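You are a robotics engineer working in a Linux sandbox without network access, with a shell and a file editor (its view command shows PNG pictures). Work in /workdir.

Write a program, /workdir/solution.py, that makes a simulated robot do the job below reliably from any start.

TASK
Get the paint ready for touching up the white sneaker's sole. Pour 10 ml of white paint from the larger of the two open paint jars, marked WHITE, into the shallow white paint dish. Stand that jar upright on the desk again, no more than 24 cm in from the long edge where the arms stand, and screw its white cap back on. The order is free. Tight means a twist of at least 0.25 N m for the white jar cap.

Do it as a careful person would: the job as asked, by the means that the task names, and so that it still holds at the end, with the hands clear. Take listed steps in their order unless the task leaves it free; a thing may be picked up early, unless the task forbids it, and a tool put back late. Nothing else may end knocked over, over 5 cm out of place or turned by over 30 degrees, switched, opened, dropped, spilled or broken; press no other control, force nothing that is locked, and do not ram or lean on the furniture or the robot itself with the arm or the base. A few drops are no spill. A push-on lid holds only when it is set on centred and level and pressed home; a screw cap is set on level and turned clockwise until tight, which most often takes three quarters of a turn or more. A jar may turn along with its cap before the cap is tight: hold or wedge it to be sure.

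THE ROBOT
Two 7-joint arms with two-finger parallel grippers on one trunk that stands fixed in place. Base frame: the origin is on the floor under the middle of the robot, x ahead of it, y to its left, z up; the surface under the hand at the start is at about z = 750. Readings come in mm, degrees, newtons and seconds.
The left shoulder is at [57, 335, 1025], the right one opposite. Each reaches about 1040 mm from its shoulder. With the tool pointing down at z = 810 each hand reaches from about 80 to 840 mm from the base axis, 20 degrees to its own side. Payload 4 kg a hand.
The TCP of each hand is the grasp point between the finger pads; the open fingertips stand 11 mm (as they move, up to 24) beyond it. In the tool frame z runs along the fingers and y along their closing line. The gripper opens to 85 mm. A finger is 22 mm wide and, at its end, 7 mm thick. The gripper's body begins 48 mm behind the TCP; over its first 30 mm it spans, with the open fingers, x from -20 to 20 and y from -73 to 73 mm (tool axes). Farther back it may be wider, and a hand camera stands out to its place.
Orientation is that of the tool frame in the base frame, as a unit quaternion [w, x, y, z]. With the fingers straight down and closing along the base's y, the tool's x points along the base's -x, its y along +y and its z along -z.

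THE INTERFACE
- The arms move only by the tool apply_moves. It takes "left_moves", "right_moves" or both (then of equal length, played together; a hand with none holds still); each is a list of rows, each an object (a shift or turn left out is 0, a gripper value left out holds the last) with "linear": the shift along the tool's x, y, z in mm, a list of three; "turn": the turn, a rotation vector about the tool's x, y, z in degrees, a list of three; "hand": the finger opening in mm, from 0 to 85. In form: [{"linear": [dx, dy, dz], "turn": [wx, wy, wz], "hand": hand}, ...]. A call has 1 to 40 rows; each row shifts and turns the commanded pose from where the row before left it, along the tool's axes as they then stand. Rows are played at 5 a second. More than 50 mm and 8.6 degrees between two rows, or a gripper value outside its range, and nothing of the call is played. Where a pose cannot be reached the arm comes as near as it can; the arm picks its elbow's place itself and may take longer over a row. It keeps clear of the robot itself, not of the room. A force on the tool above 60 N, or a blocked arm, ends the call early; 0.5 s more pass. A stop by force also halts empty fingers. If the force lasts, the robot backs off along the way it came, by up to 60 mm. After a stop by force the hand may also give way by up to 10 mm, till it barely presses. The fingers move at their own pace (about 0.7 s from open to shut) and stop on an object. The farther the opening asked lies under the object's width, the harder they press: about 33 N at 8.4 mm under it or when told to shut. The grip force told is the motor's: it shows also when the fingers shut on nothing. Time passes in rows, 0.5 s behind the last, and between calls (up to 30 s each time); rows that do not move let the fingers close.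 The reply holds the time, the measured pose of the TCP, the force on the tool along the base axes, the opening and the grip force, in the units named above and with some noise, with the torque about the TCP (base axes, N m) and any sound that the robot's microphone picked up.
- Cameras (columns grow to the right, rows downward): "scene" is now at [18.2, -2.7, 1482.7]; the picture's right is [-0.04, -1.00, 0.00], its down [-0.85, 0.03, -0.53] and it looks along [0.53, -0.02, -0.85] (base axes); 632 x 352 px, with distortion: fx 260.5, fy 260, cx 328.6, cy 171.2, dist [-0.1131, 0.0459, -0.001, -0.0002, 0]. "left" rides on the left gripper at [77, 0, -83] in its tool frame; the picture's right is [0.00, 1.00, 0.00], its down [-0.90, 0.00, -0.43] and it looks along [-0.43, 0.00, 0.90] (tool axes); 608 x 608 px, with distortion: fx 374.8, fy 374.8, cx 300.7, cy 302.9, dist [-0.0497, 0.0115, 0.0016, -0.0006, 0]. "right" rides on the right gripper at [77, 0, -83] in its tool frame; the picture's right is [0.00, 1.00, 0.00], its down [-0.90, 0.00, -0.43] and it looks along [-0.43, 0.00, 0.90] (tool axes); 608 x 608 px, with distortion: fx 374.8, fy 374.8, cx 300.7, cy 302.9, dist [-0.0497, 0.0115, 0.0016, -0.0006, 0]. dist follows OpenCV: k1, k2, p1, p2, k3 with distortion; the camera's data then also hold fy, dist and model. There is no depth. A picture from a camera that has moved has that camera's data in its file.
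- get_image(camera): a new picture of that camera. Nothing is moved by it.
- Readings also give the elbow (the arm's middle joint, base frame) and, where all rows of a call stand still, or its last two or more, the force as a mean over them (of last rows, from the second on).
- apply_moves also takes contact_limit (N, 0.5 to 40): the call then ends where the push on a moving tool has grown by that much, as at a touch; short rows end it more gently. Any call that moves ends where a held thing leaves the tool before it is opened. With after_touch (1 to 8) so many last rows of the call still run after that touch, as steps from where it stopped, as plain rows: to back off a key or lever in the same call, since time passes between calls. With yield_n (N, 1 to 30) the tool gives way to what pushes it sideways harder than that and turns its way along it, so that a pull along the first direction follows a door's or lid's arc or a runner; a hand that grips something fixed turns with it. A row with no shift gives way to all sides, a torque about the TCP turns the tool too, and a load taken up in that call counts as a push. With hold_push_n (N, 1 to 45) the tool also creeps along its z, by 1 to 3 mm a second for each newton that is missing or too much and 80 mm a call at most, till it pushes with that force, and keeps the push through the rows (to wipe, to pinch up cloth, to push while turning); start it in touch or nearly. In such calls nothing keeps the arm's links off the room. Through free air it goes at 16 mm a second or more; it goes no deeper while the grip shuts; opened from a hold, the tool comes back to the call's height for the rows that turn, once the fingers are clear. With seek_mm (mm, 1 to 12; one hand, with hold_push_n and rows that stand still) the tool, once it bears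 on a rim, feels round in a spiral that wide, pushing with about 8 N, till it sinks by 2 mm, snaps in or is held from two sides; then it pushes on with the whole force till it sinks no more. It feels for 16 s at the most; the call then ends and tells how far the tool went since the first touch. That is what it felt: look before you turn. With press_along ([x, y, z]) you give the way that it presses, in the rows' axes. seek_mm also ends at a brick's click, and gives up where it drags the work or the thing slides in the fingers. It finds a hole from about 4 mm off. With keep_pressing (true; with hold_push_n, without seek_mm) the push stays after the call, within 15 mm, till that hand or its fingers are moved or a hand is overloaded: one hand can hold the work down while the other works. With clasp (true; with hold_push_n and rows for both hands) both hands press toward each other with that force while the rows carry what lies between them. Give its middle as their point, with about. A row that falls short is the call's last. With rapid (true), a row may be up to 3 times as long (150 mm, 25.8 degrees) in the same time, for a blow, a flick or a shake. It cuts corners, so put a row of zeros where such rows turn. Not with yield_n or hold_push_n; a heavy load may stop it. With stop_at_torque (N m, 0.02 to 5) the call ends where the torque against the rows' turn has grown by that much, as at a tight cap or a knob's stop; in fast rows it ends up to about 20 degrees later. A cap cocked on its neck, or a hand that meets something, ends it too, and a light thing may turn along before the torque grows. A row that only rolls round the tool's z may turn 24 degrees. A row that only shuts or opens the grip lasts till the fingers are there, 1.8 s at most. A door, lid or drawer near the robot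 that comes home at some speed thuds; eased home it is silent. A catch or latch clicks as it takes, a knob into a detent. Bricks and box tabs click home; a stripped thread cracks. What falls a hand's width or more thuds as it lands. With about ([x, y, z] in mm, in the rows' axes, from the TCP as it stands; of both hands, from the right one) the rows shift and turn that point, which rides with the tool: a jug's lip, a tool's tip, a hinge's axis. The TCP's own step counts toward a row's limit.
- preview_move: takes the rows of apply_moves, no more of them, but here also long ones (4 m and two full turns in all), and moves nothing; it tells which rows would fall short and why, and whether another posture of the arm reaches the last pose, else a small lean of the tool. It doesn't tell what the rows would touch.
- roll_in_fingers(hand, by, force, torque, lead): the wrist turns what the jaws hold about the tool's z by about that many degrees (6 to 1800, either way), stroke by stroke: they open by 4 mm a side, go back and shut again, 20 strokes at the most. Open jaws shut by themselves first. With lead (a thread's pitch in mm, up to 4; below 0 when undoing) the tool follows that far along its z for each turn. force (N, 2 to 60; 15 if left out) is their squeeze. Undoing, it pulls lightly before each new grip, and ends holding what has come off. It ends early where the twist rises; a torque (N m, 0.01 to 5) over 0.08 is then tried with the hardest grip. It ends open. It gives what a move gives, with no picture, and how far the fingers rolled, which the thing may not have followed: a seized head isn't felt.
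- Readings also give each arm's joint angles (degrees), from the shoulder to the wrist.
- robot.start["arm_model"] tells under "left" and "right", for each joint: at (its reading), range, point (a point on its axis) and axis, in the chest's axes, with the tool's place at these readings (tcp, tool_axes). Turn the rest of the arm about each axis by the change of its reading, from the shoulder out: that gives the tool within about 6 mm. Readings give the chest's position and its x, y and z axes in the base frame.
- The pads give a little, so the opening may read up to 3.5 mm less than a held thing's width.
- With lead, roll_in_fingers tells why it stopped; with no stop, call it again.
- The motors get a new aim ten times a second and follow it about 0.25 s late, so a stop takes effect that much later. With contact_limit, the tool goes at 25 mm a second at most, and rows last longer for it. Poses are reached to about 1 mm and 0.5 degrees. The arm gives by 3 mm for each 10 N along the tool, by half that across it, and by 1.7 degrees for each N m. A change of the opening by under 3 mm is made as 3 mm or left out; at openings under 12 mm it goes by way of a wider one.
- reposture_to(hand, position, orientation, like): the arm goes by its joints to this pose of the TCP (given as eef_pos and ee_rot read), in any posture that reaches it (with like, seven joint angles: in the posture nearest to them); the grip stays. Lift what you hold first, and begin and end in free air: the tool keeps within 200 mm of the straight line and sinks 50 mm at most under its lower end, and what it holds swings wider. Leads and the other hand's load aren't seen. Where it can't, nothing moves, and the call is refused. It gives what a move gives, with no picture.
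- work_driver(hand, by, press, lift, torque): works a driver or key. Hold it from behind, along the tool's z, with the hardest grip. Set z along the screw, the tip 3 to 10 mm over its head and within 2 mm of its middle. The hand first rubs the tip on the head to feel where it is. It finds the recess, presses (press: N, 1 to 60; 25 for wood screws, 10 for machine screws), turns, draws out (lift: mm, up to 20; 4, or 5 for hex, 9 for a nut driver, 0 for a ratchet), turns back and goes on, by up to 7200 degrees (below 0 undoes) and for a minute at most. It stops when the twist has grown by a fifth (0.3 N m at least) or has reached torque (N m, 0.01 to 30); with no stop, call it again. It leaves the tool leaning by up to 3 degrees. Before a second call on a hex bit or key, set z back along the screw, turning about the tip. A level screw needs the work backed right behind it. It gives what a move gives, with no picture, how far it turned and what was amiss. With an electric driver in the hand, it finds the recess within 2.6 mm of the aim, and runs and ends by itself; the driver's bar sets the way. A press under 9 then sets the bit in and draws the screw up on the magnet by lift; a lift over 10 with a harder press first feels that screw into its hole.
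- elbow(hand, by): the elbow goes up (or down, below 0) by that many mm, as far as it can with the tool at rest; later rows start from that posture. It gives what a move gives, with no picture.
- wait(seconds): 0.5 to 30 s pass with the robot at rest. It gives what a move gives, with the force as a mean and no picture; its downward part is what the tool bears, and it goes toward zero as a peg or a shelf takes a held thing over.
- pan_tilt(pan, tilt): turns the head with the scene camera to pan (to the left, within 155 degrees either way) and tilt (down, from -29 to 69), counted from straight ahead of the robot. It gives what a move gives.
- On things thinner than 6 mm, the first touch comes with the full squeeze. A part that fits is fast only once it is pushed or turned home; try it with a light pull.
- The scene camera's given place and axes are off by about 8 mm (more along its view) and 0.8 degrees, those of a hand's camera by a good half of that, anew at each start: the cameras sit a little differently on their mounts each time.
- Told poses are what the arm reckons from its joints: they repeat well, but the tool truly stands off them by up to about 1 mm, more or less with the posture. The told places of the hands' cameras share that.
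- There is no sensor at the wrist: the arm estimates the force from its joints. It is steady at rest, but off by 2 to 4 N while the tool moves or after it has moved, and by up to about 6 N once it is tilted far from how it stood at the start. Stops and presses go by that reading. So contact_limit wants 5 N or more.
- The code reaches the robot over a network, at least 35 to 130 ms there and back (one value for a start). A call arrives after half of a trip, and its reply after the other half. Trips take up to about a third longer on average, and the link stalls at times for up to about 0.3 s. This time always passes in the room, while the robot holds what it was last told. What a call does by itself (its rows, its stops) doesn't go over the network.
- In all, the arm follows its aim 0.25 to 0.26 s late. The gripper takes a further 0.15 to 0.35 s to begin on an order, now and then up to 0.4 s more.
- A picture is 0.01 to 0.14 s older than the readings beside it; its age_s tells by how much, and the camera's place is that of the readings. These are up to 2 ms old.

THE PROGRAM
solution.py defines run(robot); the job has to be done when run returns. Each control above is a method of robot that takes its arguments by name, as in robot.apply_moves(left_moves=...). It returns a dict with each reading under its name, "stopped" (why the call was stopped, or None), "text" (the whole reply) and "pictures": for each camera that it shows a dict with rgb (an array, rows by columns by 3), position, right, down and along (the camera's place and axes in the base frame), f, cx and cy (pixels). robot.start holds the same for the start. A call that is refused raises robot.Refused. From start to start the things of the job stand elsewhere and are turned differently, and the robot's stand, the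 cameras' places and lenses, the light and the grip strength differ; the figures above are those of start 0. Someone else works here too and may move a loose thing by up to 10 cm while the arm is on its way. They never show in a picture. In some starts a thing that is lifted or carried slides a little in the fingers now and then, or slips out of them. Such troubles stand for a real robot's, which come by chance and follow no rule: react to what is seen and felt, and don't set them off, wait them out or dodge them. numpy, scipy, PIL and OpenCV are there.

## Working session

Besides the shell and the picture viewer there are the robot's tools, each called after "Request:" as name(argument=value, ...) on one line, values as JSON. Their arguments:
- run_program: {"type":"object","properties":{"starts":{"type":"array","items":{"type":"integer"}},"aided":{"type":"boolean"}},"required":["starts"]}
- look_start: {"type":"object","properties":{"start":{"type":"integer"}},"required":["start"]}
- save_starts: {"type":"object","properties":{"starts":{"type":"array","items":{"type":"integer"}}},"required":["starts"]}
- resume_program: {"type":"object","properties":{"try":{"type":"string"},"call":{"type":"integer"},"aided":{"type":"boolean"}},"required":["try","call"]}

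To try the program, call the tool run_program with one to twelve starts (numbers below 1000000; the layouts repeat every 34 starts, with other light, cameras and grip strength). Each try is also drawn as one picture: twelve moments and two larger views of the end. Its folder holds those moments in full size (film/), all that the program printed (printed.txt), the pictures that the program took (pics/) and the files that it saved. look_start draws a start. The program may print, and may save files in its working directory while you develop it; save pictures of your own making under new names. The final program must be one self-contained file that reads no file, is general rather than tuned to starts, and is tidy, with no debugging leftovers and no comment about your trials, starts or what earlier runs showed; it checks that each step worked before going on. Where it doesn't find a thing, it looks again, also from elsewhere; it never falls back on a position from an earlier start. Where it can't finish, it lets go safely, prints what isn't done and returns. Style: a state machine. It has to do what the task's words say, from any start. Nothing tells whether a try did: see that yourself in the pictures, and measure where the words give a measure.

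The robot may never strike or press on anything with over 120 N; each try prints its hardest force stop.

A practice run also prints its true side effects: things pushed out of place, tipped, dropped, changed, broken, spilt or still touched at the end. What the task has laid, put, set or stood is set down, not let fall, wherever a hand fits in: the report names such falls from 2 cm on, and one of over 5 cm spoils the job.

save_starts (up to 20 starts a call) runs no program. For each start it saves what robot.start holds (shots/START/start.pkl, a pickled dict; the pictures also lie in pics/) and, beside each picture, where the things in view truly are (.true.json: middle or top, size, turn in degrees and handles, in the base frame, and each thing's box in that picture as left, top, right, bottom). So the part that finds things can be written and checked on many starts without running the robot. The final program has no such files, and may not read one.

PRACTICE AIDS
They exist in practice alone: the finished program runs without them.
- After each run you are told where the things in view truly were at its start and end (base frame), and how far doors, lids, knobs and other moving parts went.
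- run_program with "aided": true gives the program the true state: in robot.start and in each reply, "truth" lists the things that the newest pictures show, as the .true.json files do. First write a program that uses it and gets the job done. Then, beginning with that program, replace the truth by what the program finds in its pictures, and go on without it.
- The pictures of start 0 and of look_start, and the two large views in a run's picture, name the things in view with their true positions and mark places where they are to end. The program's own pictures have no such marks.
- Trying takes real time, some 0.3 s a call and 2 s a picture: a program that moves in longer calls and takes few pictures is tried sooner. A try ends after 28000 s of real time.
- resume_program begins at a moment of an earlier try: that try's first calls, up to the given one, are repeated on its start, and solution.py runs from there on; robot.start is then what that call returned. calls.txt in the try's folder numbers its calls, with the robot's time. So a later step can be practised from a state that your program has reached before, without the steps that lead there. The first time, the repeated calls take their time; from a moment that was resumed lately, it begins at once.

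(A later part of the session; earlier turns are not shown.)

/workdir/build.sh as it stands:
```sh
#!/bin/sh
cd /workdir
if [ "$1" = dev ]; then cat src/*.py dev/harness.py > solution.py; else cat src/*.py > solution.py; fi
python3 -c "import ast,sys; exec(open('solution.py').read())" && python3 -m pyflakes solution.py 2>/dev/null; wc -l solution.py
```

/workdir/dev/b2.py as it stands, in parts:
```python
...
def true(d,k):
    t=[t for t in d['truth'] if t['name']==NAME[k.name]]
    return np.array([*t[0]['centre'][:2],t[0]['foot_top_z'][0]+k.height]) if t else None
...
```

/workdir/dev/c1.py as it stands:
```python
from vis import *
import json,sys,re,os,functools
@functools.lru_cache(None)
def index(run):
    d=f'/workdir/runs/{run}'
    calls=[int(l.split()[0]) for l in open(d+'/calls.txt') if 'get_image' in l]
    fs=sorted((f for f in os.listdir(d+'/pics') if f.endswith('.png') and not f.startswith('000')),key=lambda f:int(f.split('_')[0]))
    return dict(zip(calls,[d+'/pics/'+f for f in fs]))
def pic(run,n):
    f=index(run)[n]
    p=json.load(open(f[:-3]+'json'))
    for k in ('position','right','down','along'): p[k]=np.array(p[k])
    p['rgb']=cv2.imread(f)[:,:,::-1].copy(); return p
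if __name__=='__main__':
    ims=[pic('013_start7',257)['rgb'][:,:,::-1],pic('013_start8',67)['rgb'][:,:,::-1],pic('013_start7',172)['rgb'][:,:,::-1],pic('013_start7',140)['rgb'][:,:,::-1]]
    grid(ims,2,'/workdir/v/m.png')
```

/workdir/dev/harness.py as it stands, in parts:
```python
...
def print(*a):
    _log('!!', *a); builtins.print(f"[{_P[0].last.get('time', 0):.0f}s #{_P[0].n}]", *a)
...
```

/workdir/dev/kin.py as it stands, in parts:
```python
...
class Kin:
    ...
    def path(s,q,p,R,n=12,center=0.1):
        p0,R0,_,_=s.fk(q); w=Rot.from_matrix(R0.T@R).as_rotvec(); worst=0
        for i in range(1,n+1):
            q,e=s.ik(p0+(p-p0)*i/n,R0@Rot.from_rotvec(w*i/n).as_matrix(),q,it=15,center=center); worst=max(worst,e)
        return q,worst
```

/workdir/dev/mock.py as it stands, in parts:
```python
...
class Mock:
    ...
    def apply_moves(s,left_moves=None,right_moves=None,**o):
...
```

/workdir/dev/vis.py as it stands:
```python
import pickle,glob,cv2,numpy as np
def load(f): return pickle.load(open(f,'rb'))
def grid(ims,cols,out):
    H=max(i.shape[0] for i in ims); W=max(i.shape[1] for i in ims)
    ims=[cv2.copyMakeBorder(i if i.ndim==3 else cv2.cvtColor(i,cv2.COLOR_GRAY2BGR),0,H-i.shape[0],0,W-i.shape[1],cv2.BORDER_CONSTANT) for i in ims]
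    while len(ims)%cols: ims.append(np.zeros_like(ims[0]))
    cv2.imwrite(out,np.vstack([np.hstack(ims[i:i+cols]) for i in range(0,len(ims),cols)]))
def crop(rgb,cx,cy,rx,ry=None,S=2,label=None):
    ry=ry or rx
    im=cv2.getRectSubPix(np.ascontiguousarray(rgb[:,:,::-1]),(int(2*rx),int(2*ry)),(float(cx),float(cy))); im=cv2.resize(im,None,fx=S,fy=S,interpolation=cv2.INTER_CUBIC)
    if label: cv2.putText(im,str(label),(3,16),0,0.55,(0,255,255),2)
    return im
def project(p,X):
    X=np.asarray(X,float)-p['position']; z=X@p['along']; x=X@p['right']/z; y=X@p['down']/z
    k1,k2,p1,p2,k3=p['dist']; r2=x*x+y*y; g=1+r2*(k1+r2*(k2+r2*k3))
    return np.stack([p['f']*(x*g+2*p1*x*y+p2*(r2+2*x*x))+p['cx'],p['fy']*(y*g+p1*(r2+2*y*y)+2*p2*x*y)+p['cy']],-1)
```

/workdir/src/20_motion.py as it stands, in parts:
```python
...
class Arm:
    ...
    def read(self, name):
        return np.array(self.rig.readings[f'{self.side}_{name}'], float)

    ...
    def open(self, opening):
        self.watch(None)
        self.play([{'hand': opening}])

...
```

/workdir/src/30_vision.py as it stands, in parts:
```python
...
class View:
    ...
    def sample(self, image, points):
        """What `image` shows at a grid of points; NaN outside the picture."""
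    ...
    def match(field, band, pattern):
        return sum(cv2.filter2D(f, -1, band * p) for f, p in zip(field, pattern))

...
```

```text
truly, at the start (base frame, mm): white paint jar middle [408.0, -10.0, 771.0], turned -148.0 degrees; white paint dish middle [382.0, -356.0, 764.0], turned -14.0 degrees; bare desk edge top [330.0, -75.0, 750.0], turned 180.0 degrees; red paint brush middle [484.0, -432.0, 838.0], turned 179.0 degrees; yellow paint brush middle [484.0, -419.0, 837.0], turned -178.0 degrees; yellow jar cap middle [484.0, 146.0, 789.0], turned -90.0 degrees; white jar cap middle [330.0, 130.0, 756.0], turned 180.0 degrees; brush pot middle [505.0, -425.0, 800.0], turned 180.0 degrees; wax dauber middle [492.0, -342.0, 785.0], turned 180.0 degrees; rinsing cup middle [496.0, -263.0, 793.0], turned 180.0 degrees; yellow paint jar middle [484.0, 146.0, 771.0], turned -90.0 degrees; red jar cap middle [547.0, 166.0, 789.0], turned -90.0 degrees; folded cleaning cloth middle [555.0, 10.0, 753.0], its own corners [[617.0, 80.0, 751.0], [610.0, 80.0, 753.0], [611.0, 76.0, 754.0], [615.0, 73.0, 756.0]], 27% lying open; black jar cap middle [486.0, 222.0, 789.0], turned -90.0 degrees; red paint jar middle [547.0, 166.0, 771.0], turned -90.0 degrees; black paint jar middle [486.0, 222.0, 771.0], turned -90.0 degrees
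truly, at the end (base frame, mm): white paint jar middle [276.0, 220.0, 771.0], turned 15.0 degrees; white paint dish middle [383.0, -357.0, 764.0], turned -14.0 degrees; bare desk edge top [330.0, -75.0, 750.0], turned 180.0 degrees; white jar cap middle [276.0, 220.0, 789.0], turned -85.0 degrees; black jar cap middle [486.0, 222.0, 789.0], turned -90.0 degrees; yellow jar cap middle [484.0, 146.0, 789.0], turned -90.0 degrees; black paint jar middle [486.0, 222.0, 771.0], turned -90.0 degrees; small spray bottle middle [530.0, 570.0, 862.0], turned -150.0 degrees; yellow paint jar middle [484.0, 146.0, 771.0], turned -90.0 degrees; red jar cap middle [547.0, 166.0, 789.0], turned -90.0 degrees; red paint jar middle [547.0, 166.0, 771.0], turned -90.0 degrees; sponge middle [520.0, 430.0, 766.0]; green jar cap middle [610.0, 178.0, 789.0], turned -90.0 degrees; green paint jar middle [610.0, 178.0, 771.0], turned -90.0 degrees; water bottle middle [530.0, 720.0, 856.0], turned 180.0 degrees; left desk drawer middle [309.0, 485.0, 633.0], slid to 0.0 (shut 0.0, open 220.0)
truly, parts that move: left desk drawer slides from 0 (shut) to 220 (open) mm: 0 at the start, 0 to 0 on the way, 0 at the end; middle desk drawer slides from 0 (shut) to 220 (open) mm: 0 at the start, 0 to 0 on the way, 0 at the end; kitchen scale tare button slides from 0 (shut) to 2 (open) mm: -0 at the start, -0 to -0 on the way, -0 at the end; eyelets drawer slides from 0 (shut) to 120 (open) mm: 0 at the start, 0 to 0 on the way, 0 at the end; chalk drawer slides from 0 (shut) to 120 (open) mm: 0 at the start, 0 to 0 on the way, 0 at the end; spare caps drawer slides from 0 (shut) to 120 (open) mm: 0 at the start, 0 to 0 on the way, 0 at the end; right desk drawer slides from 0 (shut) to 220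 (open) mm: 0 at the start, 0 to 0 on the way, 0 at the end; heel pads drawer slides from 0 (shut) to 120 (open) mm: 0 at the start, 0 to 0 on the way, 0 at the end
Done: 12 g of paint are in the dish, and the jar is shut tight.

start 247: the program ran to its end; ended at 510 s after 345 calls; force stops 0; side effects: none; picture: runs/024_start247/film.png
truly, at the start (base frame, mm): white paint jar middle [231.0, -27.0, 771.0], turned -177.0 degrees; white paint dish middle [261.0, -249.0, 764.0], turned -87.0 degrees; bare desk edge top [330.0, -125.0, 750.0], turned 180.0 degrees; yellow jar cap middle [484.0, 96.0, 789.0], turned -90.0 degrees; white jar cap middle [330.0, 80.0, 756.0], turned 180.0 degrees; red paint brush middle [484.0, -482.0, 838.0], turned 179.0 degrees; yellow paint brush middle [484.0, -469.0, 837.0], turned -178.0 degrees; yellow paint jar middle [484.0, 96.0, 771.0], turned -90.0 degrees; black jar cap middle [486.0, 172.0, 789.0], turned -90.0 degrees; red jar cap middle [547.0, 116.0, 789.0], turned -90.0 degrees; black paint jar middle [486.0, 172.0, 771.0], turned -90.0 degrees; rinsing cup middle [496.0, -313.0, 793.0], turned 180.0 degrees; red paint jar middle [547.0, 116.0, 771.0], turned -90.0 degrees; wax dauber middle [492.0, -392.0, 785.0], turned 180.0 degrees; brush pot middle [505.0, -475.0, 800.0], turned 180.0 degrees; folded cleaning cloth middle [555.0, -40.0, 753.0], its own corners [[617.0, 30.0, 751.0], [610.0, 30.0, 753.0], [611.0, 26.0, 754.0], [615.0, 23.0, 756.0]], 27% lying open
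truly, at the end (base frame, mm): white paint jar middle [269.0, 174.0, 771.0], turned 136.0 degrees; white paint dish middle [259.0, -249.0, 764.0], turned -75.0 degrees; bare desk edge top [330.0, -125.0, 750.0], turned 180.0 degrees; white jar cap middle [269.0, 174.0, 789.0], turned -110.0 degrees; black jar cap middle [486.0, 172.0, 789.0], turned -90.0 degrees; small spray bottle middle [530.0, 520.0, 862.0], turned -150.0 degrees; black paint jar middle [486.0, 172.0, 771.0], turned -90.0 degrees; yellow jar cap middle [484.0, 96.0, 789.0], turned -90.0 degrees; yellow paint jar middle [484.0, 96.0, 771.0], turned -90.0 degrees; red jar cap middle [547.0, 116.0, 789.0], turned -90.0 degrees; sponge middle [520.0, 380.0, 766.0]; red paint jar middle [547.0, 116.0, 771.0], turned -90.0 degrees; water bottle middle [530.0, 670.0, 856.0], turned 180.0 degrees; green jar cap middle [610.0, 128.0, 789.0], turned -90.0 degrees; green paint jar middle [610.0, 128.0, 771.0], turned -90.0 degrees; left desk drawer middle [309.0, 435.0, 633.0], slid to 0.0 (shut 0.0, open 220.0)
truly, parts that move: left desk drawer slides from 0 (shut) to 220 (open) mm: 0 at the start, 0 to 0 on the way, 0 at the end; middle desk drawer slides from 0 (shut) to 220 (open) mm: 0 at the start, 0 to 0 on the way, 0 at the end; right desk drawer slides from 0 (shut) to 220 (open) mm: 0 at the start, 0 to 0 on the way, 0 at the end; kitchen scale tare button slides from 0 (shut) to 2 (open) mm: -0 at the start, -0 to -0 on the way, -0 at the end; eyelets drawer slides from 0 (shut) to 120 (open) mm: 0 at the start, 0 to 0 on the way, 0 at the end; spare caps drawer slides from 0 (shut) to 120 (open) mm: 0 at the start, 0 to 0 on the way, 0 at the end; chalk drawer slides from 0 (shut) to 120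 (open) mm: 0 at the start, 0 to 0 on the way, 0 at the end
DISH_TO_SCALE: the dish slipped in the fingers
CLOSE_JAR: the right fingers did not shut on the cap
Done: 12 g of paint are in the dish, and the jar is shut tight.
```

```bash
cd /workdir; for s in 237 247; do echo == $s; awk '{printf "%s:%s:%s ", $1,$2,substr($4,1,3)}' runs/024_start$s/calls.txt | tail -c 1900; echo; done; cat dev/jr.py
```

```text
== 237
319.9:app 227:320.0:get 228:321.4:app 229:321.5:get 230:328.5:app 231:328.6:get 232:330.2:app 233:330.2:get 234:332.1:app 235:333.8:app 236:335.8:app 237:338.6:app 238:343.0:app 239:344.2:app 240:346.6:app 241:347.8:app 242:349.1:app 243:349.8:app 244:351.0:app 245:351.8:app 246:358.8:app 247:360.2:rep 248:363.0:app 249:363.1:get 250:364.9:app 251:365.0:get 252:366.4:app 253:366.5:get 254:368.0:app 255:368.1:get 256:369.7:app 257:369.8:get 258:371.2:app 259:371.2:get 260:372.7:app 261:372.8:get 262:374.2:app 263:374.3:get 264:383.1:app 265:383.2:get 266:384.2:app 267:384.3:get 268:386.1:app 269:388.0:app 270:389.2:app 271:390.2:app 272:392.6:app 273:394.0:app 274:395.4:app 275:395.5:get 276:403.1:app 277:405.0:rep 278:408.6:app 279:408.7:get 280:411.3:app 281:411.3:get 282:412.7:app 283:412.8:get 284:414.4:app 285:414.5:get 286:416.6:app 287:416.7:get 288:418.1:app 289:418.2:get 290:419.6:app 291:419.7:get 292:421.1:app 293:421.2:get 294:425.2:app 295:425.3:get 296:426.3:app 297:427.2:app 298:428.0:app 299:428.1:get 300:429.3:app 301:431.3:app 302:432.5:app 303:434.1:app 304:434.2:get 305:435.6:app 306:438.5:app 307:442.1:app 308:442.9:app 309:443.7:app 310:445.5:app 311:447.6:app 312:452.3:app 313:454.5:app 314:455.7:app 315:458.3:app 316:460.2:app 317:462.4:app 318:463.4:app 319:466.2:app 320:468.1:app 321:470.3:app 322:471.9:app 323:474.7:app 324:475.5:app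 325:477.2:app 326:479.4:app 327:480.6:app 328:483.4:app 329:485.1:app 330:487.7:app 331:488.7:app 332:491.4:app 333:493.1:app 334:495.9:app 335:497.1:app 336:499.9:app 337:501.6:app 338:503.0:app 339:504.2:app 340:506.1:app 341:507.3:app 342:508.9:app 343:511.7:app 344:514.9:app 345:518.5:rep 346:522.1:app 347:522.2:get 348:524.8:app 349:524.9:get 350:526.4:app 351:526.5:get 352:528.7:app 353:528.8:get 354:530.9:app 355:531.0:get 356:532.4:app 357:532.5:get 358:533.9:app 359:534.0:get 360:536.1:app 361:536.2:get 
== 247
304.2:app 211:309.7:app 212:312.3:app 213:313.5:app 214:314.7:app 215:314.8:get 216:318.4:app 217:324.3:rep 218:327.5:app 219:327.6:get 220:330.0:app 221:330.1:get 222:331.5:app 223:331.6:get 224:333.1:app 225:333.1:get 226:334.6:app 227:334.7:get 228:336.1:app 229:336.2:get 230:337.8:app 231:337.9:get 232:339.5:app 233:339.6:get 234:343.8:app 235:343.9:get 236:344.9:app 237:345.7:app 238:346.5:app 239:346.6:get 240:347.9:app 241:349.8:app 242:351.0:app 243:353.8:app 244:353.9:get 245:355.5:app 246:358.1:app 247:361.7:app 248:362.5:app 249:363.3:app 250:365.2:app 251:367.4:app 252:372.2:app 253:374.4:app 254:376.1:app 255:378.9:app 256:379.7:app 257:381.4:app 258:384.4:app 259:386.0:app 260:388.8:app 261:389.6:app 262:390.4:app 263:392.1:app 264:394.3:app 265:395.9:app 266:398.7:app 267:399.5:app 268:400.3:app 269:402.2:app 270:404.4:app 271:406.0:app 272:408.8:app 273:409.6:app 274:411.3:app 275:413.3:app 276:414.5:app 277:416.9:app 278:419.1:app 279:420.5:app 280:422.1:app 281:424.7:app 282:426.6:app 283:427.8:app 284:428.8:app 285:431.5:app 286:434.9:rep 287:438.2:app 288:438.3:get 289:439.9:app 290:440.0:get 291:442.2:app 292:442.3:get 293:443.7:app 294:443.8:get 295:445.2:app 296:445.3:get 297:446.7:app 298:446.8:get 299:448.2:app 300:448.3:get 301:450.5:app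 302:450.6:get 303:455.1:app 304:455.2:get 305:456.3:app 306:457.1:app 307:457.9:app 308:458.0:get 309:459.2:app 310:460.9:app 311:463.4:app 312:467.0:app 313:467.8:app 314:469.7:app 315:470.9:app 316:472.1:app 317:473.4:app 318:474.9:app 319:476.9:app 320:478.2:app 321:479.6:app 322:481.1:app 323:482.4:app 324:483.6:app 325:485.1:app 326:486.6:app 327:489.2:app 328:492.2:app 329:493.1:rep 330:497.1:app 331:497.2:get 332:499.6:app 333:499.7:get 334:501.9:app 335:502.0:get 336:503.4:app 337:503.5:get 338:504.9:app 339:505.0:get 340:506.6:app 341:506.7:get 342:508.3:app 343:508.4:get 344:509.9:app 345:510.0:get 
import re,glob,sys,numpy as np
for f in sorted(glob.glob(f'/workdir/runs/{sys.argv[1]}_*/log.txt')):
    J=[];W=[];C=[];sp={};Fm=0;cal=''
    for l in open(f):
        m=re.match(r'#(\d+) \S+ r n\d+ .* F (\[.*?\]) .* J (\[.*?\])',l)
        if m: J.append(eval(m[3])); Fm=max(Fm,np.linalg.norm(eval(m[2])))
        if l.startswith('   weigh'): W.append(l.split()[1:])
        if l.startswith('   cap_turn'): C.append(l.split()[1]+':'+l.split()[3])
        if l.startswith('   mount'): cal=l.split()[-1]
        m=re.match(r'   (spot|best) (jar|dish|cap on the jar|cap) (\S+)',l)
        if m and m[3]!='-inf': sp.setdefault(m[1][0]+m[2][0]+m[2][-1],[]).append(float(m[3]))
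    J=np.array(J); print(f.split('/')[-2],'J1',J[:,0].min(),J[:,0].max(),'J2',J[:,1].min(),'J4',J[:,3].min(),'J6',J[:,5].max(),'F',round(Fm),'cal',cal,'g',W and W[0][1],W and W[-2:],'cap',' '.join(C[4:][-4:]),{k:min(v) for k,v in sorted(sp.items())})
```

View /workdir/runs/024_start237/film.png

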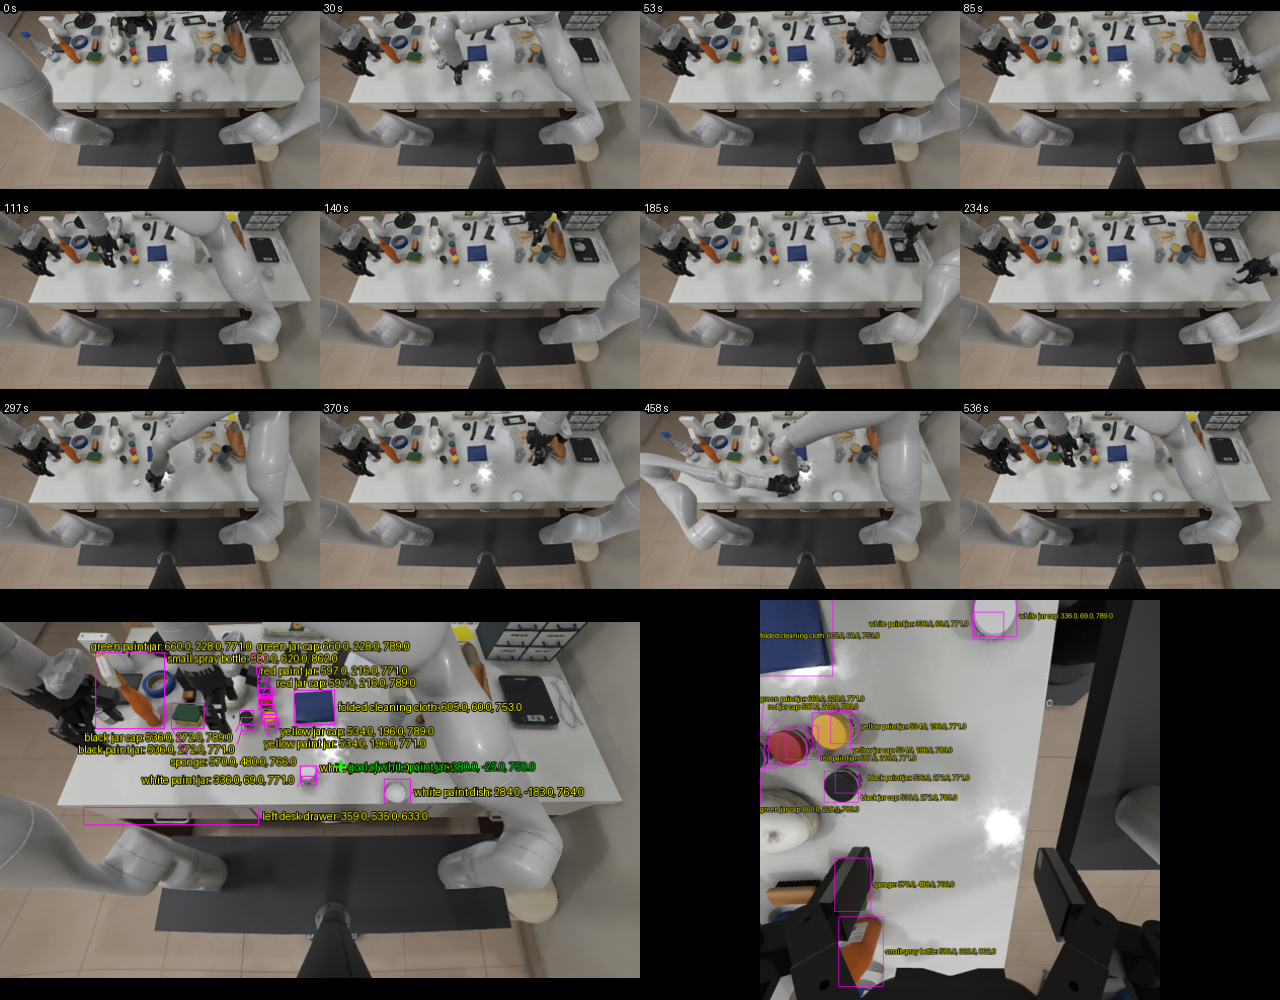

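```bash
cd /workdir; ./build.sh dev
```

```text
1256 solution.py
```

Request:
run_program(starts=[237,247], aided=true)

```text
start 237: the program ran to its end; ended at 618 s after 432 calls; force stops 0; side effects: none; picture: runs/025_start237/film.png
truly, at the start (base frame, mm): white paint jar middle [279.0, -71.0, 771.0], turned 156.0 degrees; white paint dish middle [284.0, -182.0, 764.0], turned 100.0 degrees; bare desk edge top [380.0, -25.0, 750.0], turned 180.0 degrees; red paint brush middle [534.0, -382.0, 838.0], turned 179.0 degrees; yellow paint brush middle [534.0, -369.0, 837.0], turned -178.0 degrees; yellow jar cap middle [534.0, 196.0, 789.0], turned -90.0 degrees; white jar cap middle [380.0, 180.0, 756.0], turned 180.0 degrees; yellow paint jar middle [534.0, 196.0, 771.0], turned -90.0 degrees; brush pot middle [555.0, -375.0, 800.0], turned 180.0 degrees; wax dauber middle [542.0, -292.0, 785.0], turned 180.0 degrees; rinsing cup middle [546.0, -213.0, 793.0], turned 180.0 degrees; red jar cap middle [597.0, 216.0, 789.0], turned -90.0 degrees; black jar cap middle [536.0, 272.0, 789.0], turned -90.0 degrees; red paint jar middle [597.0, 216.0, 771.0], turned -90.0 degrees; black paint jar middle [536.0, 272.0, 771.0], turned -90.0 degrees; folded cleaning cloth middle [605.0, 60.0, 753.0], its own corners [[667.0, 130.0, 751.0], [660.0, 130.0, 753.0], [661.0, 126.0, 754.0], [665.0, 123.0, 756.0]], 27% lying open
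truly, at the end (base frame, mm): white paint jar middle [336.0, 69.0, 771.0], turned 136.0 degrees; white paint dish middle [284.0, -182.0, 764.0], turned 88.0 degrees; bare desk edge top [380.0, -25.0, 750.0], turned 180.0 degrees; white jar cap middle [336.0, 69.0, 789.0], turned -93.0 degrees; yellow jar cap middle [534.0, 196.0, 789.0], turned -90.0 degrees; black jar cap middle [536.0, 272.0, 789.0], turned -90.0 degrees; yellow paint jar middle [534.0, 196.0, 771.0], turned -90.0 degrees; black paint jar middle [536.0, 272.0, 771.0], turned -90.0 degrees; red jar cap middle [597.0, 216.0, 789.0], turned -90.0 degrees; red paint jar middle [597.0, 216.0, 771.0], turned -90.0 degrees; small spray bottle middle [580.0, 620.0, 862.0], turned -150.0 degrees; sponge middle [570.0, 480.0, 766.0]; green jar cap middle [660.0, 228.0, 789.0], turned -90.0 degrees; green paint jar middle [660.0, 228.0, 771.0], turned -90.0 degrees; folded cleaning cloth middle [605.0, 60.0, 753.0], its own corners [[667.0, 130.0, 751.0], [660.0, 130.0, 753.0], [661.0, 126.0, 754.0], [665.0, 123.0, 756.0]], 27% lying open; left desk drawer middle [359.0, 535.0, 633.0], slid to 0.0 (shut 0.0, open 220.0)
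truly, parts that move: left desk drawer slides from 0 (shut) to 220 (open) mm: 0 at the start, 0 to 0 on the way, 0 at the end; middle desk drawer slides from 0 (shut) to 220 (open) mm: 0 at the start, 0 to 0 on the way, 0 at the end; right desk drawer slides from 0 (shut) to 220 (open) mm: 0 at the start, 0 to 0 on the way, 0 at the end; kitchen scale tare button slides from 0 (shut) to 2 (open) mm: -0 at the start, -0 to -0 on the way, -0 at the end; spare caps drawer slides from 0 (shut) to 120 (open) mm: 0 at the start, 0 to 0 on the way, 0 at the end; eyelets drawer slides from 0 (shut) to 120 (open) mm: 0 at the start, 0 to 0 on the way, 0 at the end; wedges drawer slides from 0 (shut) to 120 (open) mm: 0 at the start, 0 to 0 on the way, 0 at the end; chalk drawer slides from 0 (shut) to 120 (open) mm: 0 at the start, 0 to 0 on the way, 0 at the end
[79s #49] DISH_TO_SCALE: the dish slipped in the fingers
[129s #85] DISH_TO_SCALE: the dish slipped in the fingers
[213s #145] POUR: the jar slipped in the fingers
[319s #237] POUR: the jar slipped in the fingers
[435s #311] DISH_HOME: the dish slipped in the fingers
[618s #432] Done: 12 g of paint are in the dish, and the jar is shut tight.

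start 247: the program ran to its end; ended at 503 s after 337 calls; force stops 0; side effects: none; picture: runs/025_start247/film.png
truly, at the start (base frame, mm): white paint jar middle [231.0, -27.0, 771.0], turned -177.0 degrees; white paint dish middle [261.0, -249.0, 764.0], turned -87.0 degrees; bare desk edge top [330.0, -125.0, 750.0], turned 180.0 degrees; yellow jar cap middle [484.0, 96.0, 789.0], turned -90.0 degrees; white jar cap middle [330.0, 80.0, 756.0], turned 180.0 degrees; red paint brush middle [484.0, -482.0, 838.0], turned 179.0 degrees; yellow paint brush middle [484.0, -469.0, 837.0], turned -178.0 degrees; yellow paint jar middle [484.0, 96.0, 771.0], turned -90.0 degrees; black jar cap middle [486.0, 172.0, 789.0], turned -90.0 degrees; red jar cap middle [547.0, 116.0, 789.0], turned -90.0 degrees; black paint jar middle [486.0, 172.0, 771.0], turned -90.0 degrees; rinsing cup middle [496.0, -313.0, 793.0], turned 180.0 degrees; red paint jar middle [547.0, 116.0, 771.0], turned -90.0 degrees; wax dauber middle [492.0, -392.0, 785.0], turned 180.0 degrees; brush pot middle [505.0, -475.0, 800.0], turned 180.0 degrees; folded cleaning cloth middle [555.0, -40.0, 753.0], its own corners [[617.0, 30.0, 751.0], [610.0, 30.0, 753.0], [611.0, 26.0, 754.0], [615.0, 23.0, 756.0]], 27% lying open
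truly, at the end (base frame, mm): white paint jar middle [270.0, 171.0, 771.0], turned 159.0 degrees; white paint dish middle [260.0, -249.0, 764.0], turned -80.0 degrees; bare desk edge top [330.0, -125.0, 750.0], turned 180.0 degrees; white jar cap middle [270.0, 171.0, 789.0], turned -90.0 degrees; black jar cap middle [486.0, 172.0, 789.0], turned -90.0 degrees; small spray bottle middle [530.0, 520.0, 862.0], turned -150.0 degrees; black paint jar middle [486.0, 172.0, 771.0], turned -90.0 degrees; yellow jar cap middle [484.0, 96.0, 789.0], turned -90.0 degrees; yellow paint jar middle [484.0, 96.0, 771.0], turned -90.0 degrees; red jar cap middle [547.0, 116.0, 789.0], turned -90.0 degrees; sponge middle [520.0, 380.0, 766.0]; red paint jar middle [547.0, 116.0, 771.0], turned -90.0 degrees; water bottle middle [530.0, 670.0, 856.0], turned 180.0 degrees; green jar cap middle [610.0, 128.0, 789.0], turned -90.0 degrees; green paint jar middle [610.0, 128.0, 771.0], turned -90.0 degrees; left desk drawer middle [309.0, 435.0, 633.0], slid to 0.0 (shut 0.0, open 220.0)
truly, parts that move: left desk drawer slides from 0 (shut) to 220 (open) mm: 0 at the start, 0 to 0 on the way, 0 at the end; middle desk drawer slides from 0 (shut) to 220 (open) mm: 0 at the start, 0 to 0 on the way, 0 at the end; right desk drawer slides from 0 (shut) to 220 (open) mm: 0 at the start, 0 to 0 on the way, 0 at the end; kitchen scale tare button slides from 0 (shut) to 2 (open) mm: -0 at the start, -0 to -0 on the way, -0 at the end; eyelets drawer slides from 0 (shut) to 120 (open) mm: 0 at the start, 0 to 0 on the way, 0 at the end; spare caps drawer slides from 0 (shut) to 120 (open) mm: 0 at the start, 0 to 0 on the way, 0 at the end; chalk drawer slides from 0 (shut) to 120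 (open) mm: 0 at the start, 0 to 0 on the way, 0 at the end
[86s #48] DISH_TO_SCALE: the dish slipped in the fingers
[180s #114] POUR: the jar slipped in the fingers
[502s #337] Done: 13 g of paint are in the dish, and the jar is shut tight.
```

```bash
cd /workdir; cat > solution.py <<'E'
def show(r):
    print(r['time'], *[(s[0], r[s+'_gripper_width'], r[s+'_grasp_force'], list(r[s+'_eef_pos']), r[s+'_ft_torque'][2]) for s in ('right','left')], r['stopped'])
def run(robot):
    show(robot.start); print(robot.start['text'][:300])
    show(robot.wait(seconds=1.0))
    for turn in (-2.0, -2.0, 2.0, 2.0, 2.0):
        show(robot.apply_moves(right_moves=[{'turn': [0, 0, turn]}] + [{}] * 3))
E
```

```text
(no output)
```

Request:
resume_program(try="024_start247", call=278, aided=true)

```text
start 247: the program ran to its end; ended at 428 s after 6 calls; force stops 0; side effects: jar white is still touched; jar white/cap is still touched; picture: runs/026_start247/film.png
truly, at the start (base frame, mm): white paint jar middle [231.0, -27.0, 771.0], turned -177.0 degrees; white paint dish middle [261.0, -249.0, 764.0], turned -87.0 degrees; bare desk edge top [330.0, -125.0, 750.0], turned 180.0 degrees; yellow jar cap middle [484.0, 96.0, 789.0], turned -90.0 degrees; white jar cap middle [330.0, 80.0, 756.0], turned 180.0 degrees; red paint brush middle [484.0, -482.0, 838.0], turned 179.0 degrees; yellow paint brush middle [484.0, -469.0, 837.0], turned -178.0 degrees; yellow paint jar middle [484.0, 96.0, 771.0], turned -90.0 degrees; black jar cap middle [486.0, 172.0, 789.0], turned -90.0 degrees; red jar cap middle [547.0, 116.0, 789.0], turned -90.0 degrees; black paint jar middle [486.0, 172.0, 771.0], turned -90.0 degrees; rinsing cup middle [496.0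, -313.0, 793.0], turned 180.0 degrees; red paint jar middle [547.0, 116.0, 771.0], turned -90.0 degrees; wax dauber middle [492.0, -392.0, 785.0], turned 180.0 degrees; brush pot middle [505.0, -475.0, 800.0], turned 180.0 degrees; folded cleaning cloth middle [555.0, -40.0, 753.0], its own corners [[617.0, 30.0, 751.0], [610.0, 30.0, 753.0], [611.0, 26.0, 754.0], [615.0, 23.0, 756.0]], 27% lying open
truly, at the end (base frame, mm): white paint jar middle [269.0, 172.0, 771.0], turned 155.0 degrees; white paint dish middle [259.0, -249.0, 764.0], turned -75.0 degrees; bare desk edge top [330.0, -125.0, 750.0], turned 180.0 degrees; white jar cap middle [269.0, 172.0, 789.0], turned -87.0 degrees; black paint jar middle [486.0, 172.0, 771.0], turned -90.0 degrees; black jar cap middle [486.0, 172.0, 789.0], turned -90.0 degrees; yellow jar cap middle [484.0, 96.0, 789.0], turned -90.0 degrees; yellow paint jar middle [484.0, 96.0, 771.0], turned -90.0 degrees; red jar cap middle [547.0, 116.0, 789.0], turned -90.0 degrees; red paint jar middle [547.0, 116.0, 771.0], turned -90.0 degrees; left desk drawer middle [309.0, 435.0, 633.0], slid to 0.0 (shut 0.0, open 220.0); sponge middle [520.0, 380.0, 766.0]; middle desk drawer middle [309.0, -125.0, 633.0], slid to 0.0 (shut 0.0, open 220.0); green jar cap middle [610.0, 128.0, 789.0], turned -90.0 degrees; green paint jar middle [610.0, 128.0, 771.0], turned -90.0 degrees; folded cleaning cloth middle [555.0, -40.0, 753.0], its own corners [[617.0, 30.0, 751.0], [610.0, 30.0, 753.0], [611.0, 26.0, 754.0], [615.0, 23.0, 756.0]], 27% lying open
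truly, parts that move: left desk drawer slides from 0 (shut) to 220 (open) mm: 0 at the start, 0 to 0 on the way, 0 at the end; middle desk drawer slides from 0 (shut) to 220 (open) mm: 0 at the start, 0 to 0 on the way, 0 at the end; eyelets drawer slides from 0 (shut) to 120 (open) mm: 0 at the start, 0 to 0 on the way, 0 at the end; right desk drawer slides from 0 (shut) to 220 (open) mm: 0 at the start, 0 to 0 on the way, 0 at the end; chalk drawer slides from 0 (shut) to 120 (open) mm: 0 at the start, 0 to 0 on the way, 0 at the end; heel pads drawer slides from 0 (shut) to 120 (open) mm: 0 at the start, 0 to 0 on the way, 0 at the end
419.1 ('r', 0.0, 25.2, [267.1, 171.7, 816.8], -0.05) ('l', 41.6, 34.1, [268.9, 182.9, 771.9], -0.56) None
time: 419.1
left_eef_pos: [268.9, 182.9, 771.9]
left_ee_rot: [-0.402, -0.583, 0.588, -0.391]
left_ft_force: [3.8, 3.4, -0.2]
left_mean force: [3.95, 3.79, 0.36]
left_ft_torque: [-0.03, 0.31, -0.56]
left_gripper_width: 41.6
left_grasp_force: 34.1
left_joint angles: [-66.0, 83.2, -39.4, 135.3, -19.3, 
420.7 ('r', 0.0, 24.9, [267.2, 171.8, 816.8], -0.05) ('l', 41.6, 33.8, [269.0, 182.9, 771.9], -0.56) None
422.1 ('r', 0.0, 25.3, [267.3, 171.8, 816.9], 0.03) ('l', 41.6, 34.2, [269.0, 183.0, 771.9], -0.49) None
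423.5 ('r', 0.0, 25.3, [267.2, 171.7, 816.9], -0.07) ('l', 41.6, 33.3, [269.0, 183.0, 771.9], -0.49) None
424.9 ('r', 0.0, 24.8, [267.4, 171.9, 816.8], -0.05) ('l', 41.6, 33.9, [269.0, 183.0, 771.9], -0.59) None
426.3 ('r', 0.0, 25.7, [267.6, 172.0, 816.9], -0.01) ('l', 41.6, 33.8, [268.9, 182.9, 771.9], -0.58) None
427.7 ('r', 0.0, 24.9, [267.9, 171.9, 817.2], -0.01) ('l', 41.6, 33.7, [268.9, 182.9, 771.9], -0.62) None
```

Request:
resume_program(try="024_start237", call=338, aided=true)

```text
start 237: the program ran to its end; ended at 512 s after 6 calls; force stops 0; side effects: jar white is still touched; jar white/cap is still touched; picture: runs/027_start237/film.png
truly, at the start (base frame, mm): white paint jar middle [279.0, -71.0, 771.0], turned 156.0 degrees; white paint dish middle [284.0, -182.0, 764.0], turned 100.0 degrees; bare desk edge top [380.0, -25.0, 750.0], turned 180.0 degrees; red paint brush middle [534.0, -382.0, 838.0], turned 179.0 degrees; yellow paint brush middle [534.0, -369.0, 837.0], turned -178.0 degrees; yellow jar cap middle [534.0, 196.0, 789.0], turned -90.0 degrees; white jar cap middle [380.0, 180.0, 756.0], turned 180.0 degrees; yellow paint jar middle [534.0, 196.0, 771.0], turned -90.0 degrees; brush pot middle [555.0, -375.0, 800.0], turned 180.0 degrees; wax dauber middle [542.0, -292.0, 785.0], turned 180.0 degrees; rinsing cup middle [546.0, -213.0, 793.0], turned 180.0 degrees; red jar cap middle [597.0, 216.0, 789.0], turned -90.0 degrees; black jar cap middle [536.0, 272.0, 789.0], turned -90.0 degrees; red paint jar middle [597.0, 216.0, 771.0], turned -90.0 degrees; black paint jar middle [536.0, 272.0, 771.0], turned -90.0 degrees; folded cleaning cloth middle [605.0, 60.0, 753.0], its own corners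 [[667.0, 130.0, 751.0], [660.0, 130.0, 753.0], [661.0, 126.0, 754.0], [665.0, 123.0, 756.0]], 27% lying open
truly, at the end (base frame, mm): white paint jar middle [335.0, 70.0, 771.0], turned 129.0 degrees; white paint dish middle [284.0, -183.0, 764.0], turned 88.0 degrees; bare desk edge top [380.0, -25.0, 750.0], turned 180.0 degrees; white jar cap middle [335.0, 70.0, 789.0], turned -160.0 degrees; middle desk drawer middle [359.0, -25.0, 633.0], slid to 0.0 (shut 0.0, open 220.0); yellow paint jar middle [534.0, 196.0, 771.0], turned -90.0 degrees; yellow jar cap middle [534.0, 196.0, 789.0], turned -90.0 degrees; folded cleaning cloth middle [605.0, 60.0, 753.0], its own corners [[667.0, 130.0, 751.0], [660.0, 130.0, 753.0], [661.0, 126.0, 754.0], [665.0, 123.0, 756.0]], 27% lying open; black paint jar middle [536.0, 272.0, 771.0], turned -90.0 degrees; black jar cap middle [536.0, 272.0, 789.0], turned -90.0 degrees; red paint jar middle [597.0, 216.0, 771.0], turned -90.0 degrees; red jar cap middle [597.0, 216.0, 789.0], turned -90.0 degrees; rinsing cup middle [546.0, -213.0, 793.0], turned 180.0 degrees; green paint jar middle [660.0, 228.0, 771.0], turned -90.0 degrees; green jar cap middle [660.0, 228.0, 789.0], turned -90.0 degrees; wax dauber middle [542.0, -292.0, 785.0], turned 180.0 degrees
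truly, parts that move: left desk drawer slides from 0 (shut) to 220 (open) mm: 0 at the start, 0 to 0 on the way, 0 at the end; middle desk drawer slides from 0 (shut) to 220 (open) mm: 0 at the start, 0 to 0 on the way, 0 at the end; right desk drawer slides from 0 (shut) to 220 (open) mm: 0 at the start, 0 to 0 on the way, 0 at the end; spare caps drawer slides from 0 (shut) to 120 (open) mm: 0 at the start, 0 to 0 on the way, 0 at the end; eyelets drawer slides from 0 (shut) to 120 (open) mm: 0 at the start, 0 to 0 on the way, 0 at the end; wedges drawer slides from 0 (shut) to 120 (open) mm: 0 at the start, 0 to 0 on the way, 0 at the end; chalk drawer slides from 0 (shut) to 120 (open) mm: 0 at the start, 0 to 0 on the way, 0 at the end; erasers drawer slides from 0 (shut) to 120 (open) mm: 0 at the start, 0 to 0 on the way, 0 at the end
503.0 ('r', 42.9, 35.4, [335.7, 69.3, 813.0], 0.84) ('l', 40.3, 34.8, [335.0, 82.0, 772.5], -0.54) None
time: 503.0
left_eef_pos: [335.0, 82.0, 772.5]
left_ee_rot: [-0.405, -0.573, 0.598, -0.387]
left_ft_force: [0.9, 1.5, 1.5]
left_mean force: [1.07, 1.52, 1.62]
left_ft_torque: [0.45, -0.11, -0.54]
left_gripper_width: 40.3
left_grasp_force: 34.8
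left_joint angles: [-48.2, 89.9, -52.2, 129.6, -31.4, 7.
504.6 ('r', 42.9, 35.1, [335.7, 69.3, 813.0], 0.83) ('l', 40.3, 35.1, [335.0, 82.0, 772.5], -0.53) None
506.0 ('r', 42.9, 34.9, [336.4, 69.3, 812.9], 0.5) ('l', 40.3, 35.2, [335.5, 82.0, 772.5], -0.2) None
507.4 ('r', 42.9, 35.5, [336.4, 69.3, 813.0], -0.02) ('l', 40.3, 35.1, [335.4, 82.0, 772.5], 0.36) None
508.7 ('r', 42.9, 35.3, [336.2, 69.4, 812.9], 0.46) ('l', 40.3, 35.3, [335.4, 82.1, 772.5], -0.26) None
510.1 ('r', 42.9, 35.4, [335.7, 69.2, 812.9], 0.71) ('l', 40.3, 35.0, [334.9, 81.9, 772.5], -0.68) None
511.5 ('r', 42.9, 35.1, [336.0, 69.4, 813.0], 0.92) ('l', 40.9, 35.6, [335.2, 81.9, 772.6], -0.76) None
```

```bash
cd /workdir; ./build.sh; cmp solution.py dev/solution_022.py && echo same
```

```text
1192 solution.py
same
```

```bash
cd /workdir; python3 - <<'E'
import glob,re
for f in sorted(glob.glob('runs/02[15]_*/log.txt')):
    L=open(f).read().split('== close_jar')[-1].split('== survey')[0].splitlines(); out=[];prev=52
    for l in L:
        m=re.match(r'#\d+ \S+ r n(\d+) (\[.*?\]) \S+ \S+ w (\S+)',l)
        if m:
            w=float(m[3])
            if prev>50 and w<48 and m[1]=='1': out.append((eval(m[2])[2]))
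            prev=w
    print(f[5:17],out)
E
grep -A12 "#48 " runs/025_start237/log.txt | cut -c1-110 | head -14
```

```text
021_start205 [825.7, 812.9, 812.4, 812.3, 813.2, 812.5]
021_start206 [828.5, 814.9, 814.8, 814.5, 814.6, 814.6]
021_start210 [825.9, 813.1, 812.6, 812.9, 812.3, 812.6]
021_start215 [812.7, 813.3, 813.0, 812.9, 813.0]
021_start217 [828.4, 814.5, 814.0, 814.2, 813.9, 814.1]
021_start218 [826.4, 812.2, 812.6, 811.5, 812.1, 813.2]
021_start219 [811.8, 811.7, 811.9, 812.7, 812.3]
021_start220 [813.6, 813.7, 813.1, 813.6, 813.8]
025_start237 [827.2, 813.0, 812.9, 812.5, 812.7, 813.2]
025_start247 [814.2, 813.6, 813.2, 813.6, 813.2]
#48 74.0 r n3 [283.8, -182.6, 790.2] 165.2 79.9 w 71.6 36.3 F [-0.9, 0.3, 1.1] Tz -0.08 J [-20, 85, -100, 130,
#49 79.4 r n20 [373.9, -650.0, 791.0] 74.9 79.9 w 71.0 34.0 F [-1.4, -0.6, 0.3] Tz -0.2 J [-89, 90, -101, 98, 
!! DISH_TO_SCALE: the dish slipped in the fingers
== recover 224.1
#50 80.6 r n3 [374.0, -650.1, 790.9] 74.8 79.9 w 71.0 34.4 F [-1.3, -0.6, 0.3] Tz -0.21 J [-89, 90, -101, 98, 
#51 83.0 r n9 [374.4, -649.7, 771.9] 74.9 80.1 w 71.0 34.6 F [-0.5, -0.6, 5.2] Tz 0.0 J [-89, 91, -99, 98, 81,
#52 84.2 r n1 [374.4, -649.6, 771.0] 74.9 80.1 w 85.1 0.1 F [-0.1, -0.9, 2.3] Tz -0.08 J [-89, 91, -99, 98, 81
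#53 86.1 r n3 [374.5, -650.7, 840.3] 74.9 80.1 w 85.1 0.1 F [1.2, -1.7, 0.4] Tz -0.15 J [-88, 85, -104, 96, 75
#54 86.9 r n1 [374.5, -650.6, 840.3] 74.9 80.1 w 85.1 0.1 F [1.2, -1.7, 0.5] Tz -0.15 J [-88, 85, -104, 96, 75
#55 88.1 r n3 [374.3, -650.4, 910.3] 74.9 80.1 w 85.1 0.1 F [0.4, -1.2, 2.2] Tz -0.13 J [-88, 75, -104, 91, 65
#56 88.9 r n1 [374.0, -650.4, 950.6] 74.8 80.2 w 85.1 0.1 F [0.3, -0.6, 1.0] Tz -0.06 J [-89, 69, -103, 87, 60
== survey 224.1
#57 93.9 r n21 [447.7, -200.9, 1050.8] -89.7 90.0 w 85.1 0.0 F [0.5, -2.5, 1.2] Tz -0.08 J [-21, 23, -57, 88, 
```

```bash
cd /workdir/dev; cat > t9.py <<'E'
from c1 import *
import glob
M={}; exec(open('../solution.py').read(),M)
def true_edge(s):
    for f in glob.glob(f'../shots/{s%34}/pics/*.true.json'):
        d=json.load(open(f))
        for t in (d if isinstance(d,list) else d.get('things',d.get('truth',[]))):
            if t['name']=='bare desk edge': return t['top'][0]-120
RUNS=sorted(os.path.basename(d) for d in glob.glob('../runs/02[124]_*'))
def views(run): return [M['View'](pic(run,n),np.zeros(6)) for n in sorted(index(run))[:5]]
if __name__=='__main__':
    print([(r[-3:],round(M['find_edge'](views(r))-true_edge(int(r[-3:])))) for r in RUNS])
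    ims=[]
    for r in ('024_start237','024_start238','022_start226'):
        for v in views(r):
            P=M['sheet'](np.array([250.0,v.position[1],750.]),(110,220),1.0)
            ims.append(cv2.resize(np.nan_to_num(v.sample(v.rgb,P))[::-1,::-1,::-1].astype(np.uint8),(300,150)))
    grid(ims,5,'../v/m.png')
E
python3 t9.py
```

```text
[('205', -5), ('206', -6), ('210', 0), ('215', -8), ('217', -7), ('218', -4), ('219', 0), ('220', -4), ('221', -6), ('222', -1), ('223', -6), ('224', -1), ('225', -3), ('226', -16), ('227', -11), ('229', -13), ('230', 0), ('231', -4), ('232', 8), ('233', -8), ('228', -9), ('234', -4), ('235', -8), ('236', -6), ('237', -31), ('238', -31), ('241', -3), ('242', -6), ('243', -12), ('245', -6), ('246', -7), ('247', -8)]
```

View /workdir/v/m.png

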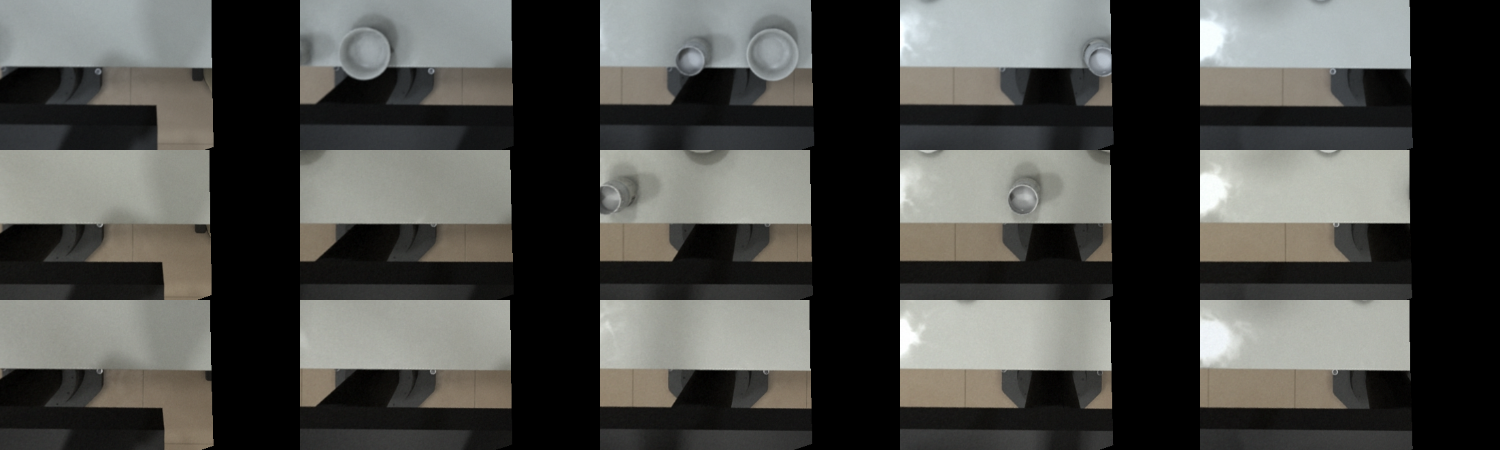

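```bash
cd /workdir/dev; cat > t10.py <<'E'
from t9 import *
out=[]
for r in RUNS:
    rows=[]
    for v in views(r):
        P=M['sheet'](np.array([250.0,v.position[1],750.]),(110,220),1.0); sh=v.sample(v.shade,P)
        rows.append(np.nan_to_num(np.minimum(sh[4:]-sh[:-4],0.5)).mean(1))
    st=np.mean(rows,0); x=P[2:-2,0,0]; e=true_edge(int(r[-3:]))
    near=np.abs(x-e)<16; pk=x[near][st[near].argmax()]
    out.append(f"{r[-3:]}:{e:.0f} {pk-e:+.0f} desk {st[near].max():.2f} before {st[x<pk-10].max():.2f} beyond {st[x>pk+10].max():.3f}")
for i in range(0,len(out),2): print(' | '.join(out[i:i+2]))
E
python3 t10.py
```

```text
205:210 -3 desk 0.23 before 0.00 beyond 0.009 | 206:210 -3 desk 0.23 before 0.01 beyond 0.005
210:210 +4 desk 0.24 before 0.01 beyond 0.008 | 215:210 -8 desk 0.23 before 0.00 beyond 0.006
217:210 -11 desk 0.23 before 0.00 beyond 0.061 | 218:210 -4 desk 0.23 before 0.00 beyond 0.009
219:260 +0 desk 0.29 before 0.22 beyond 0.004 | 220:210 +0 desk 0.24 before 0.00 beyond 0.006
221:210 -3 desk 0.23 before 0.00 beyond 0.005 | 222:210 +1 desk 0.24 before 0.01 beyond 0.018
223:210 -5 desk 0.28 before 0.00 beyond 0.010 | 224:260 -1 desk 0.28 before 0.22 beyond 0.003
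225:210 +1 desk 0.23 before 0.00 beyond 0.005 | 226:260 -2 desk 0.28 before 0.23 beyond 0.004
227:210 -12 desk 0.23 before 0.01 beyond 0.011 | 229:210 -13 desk 0.27 before 0.01 beyond 0.010
230:260 +0 desk 0.31 before 0.21 beyond 0.005 | 231:210 -1 desk 0.23 before 0.01 beyond 0.014
232:210 +10 desk 0.25 before 0.01 beyond 0.010 | 233:210 -4 desk 0.23 before 0.00 beyond 0.007
228:210 -6 desk 0.24 before 0.00 beyond 0.008 | 234:210 +0 desk 0.22 before 0.00 beyond 0.008
235:210 -5 desk 0.24 before 0.01 beyond 0.005 | 236:210 -3 desk 0.24 before 0.01 beyond 0.007
237:260 +1 desk 0.24 before 0.22 beyond 0.007 | 238:260 -8 desk 0.28 before 0.23 beyond 0.009
241:210 -3 desk 0.25 before 0.00 beyond 0.006 | 242:210 -3 desk 0.22 before 0.01 beyond 0.008
243:210 -12 desk 0.28 before 0.00 beyond 0.007 | 245:210 -10 desk 0.21 before 0.00 beyond 0.029
246:210 -3 desk 0.24 before 0.01 beyond 0.005 | 247:210 -9 desk 0.24 before 0.01 beyond 0.010
```

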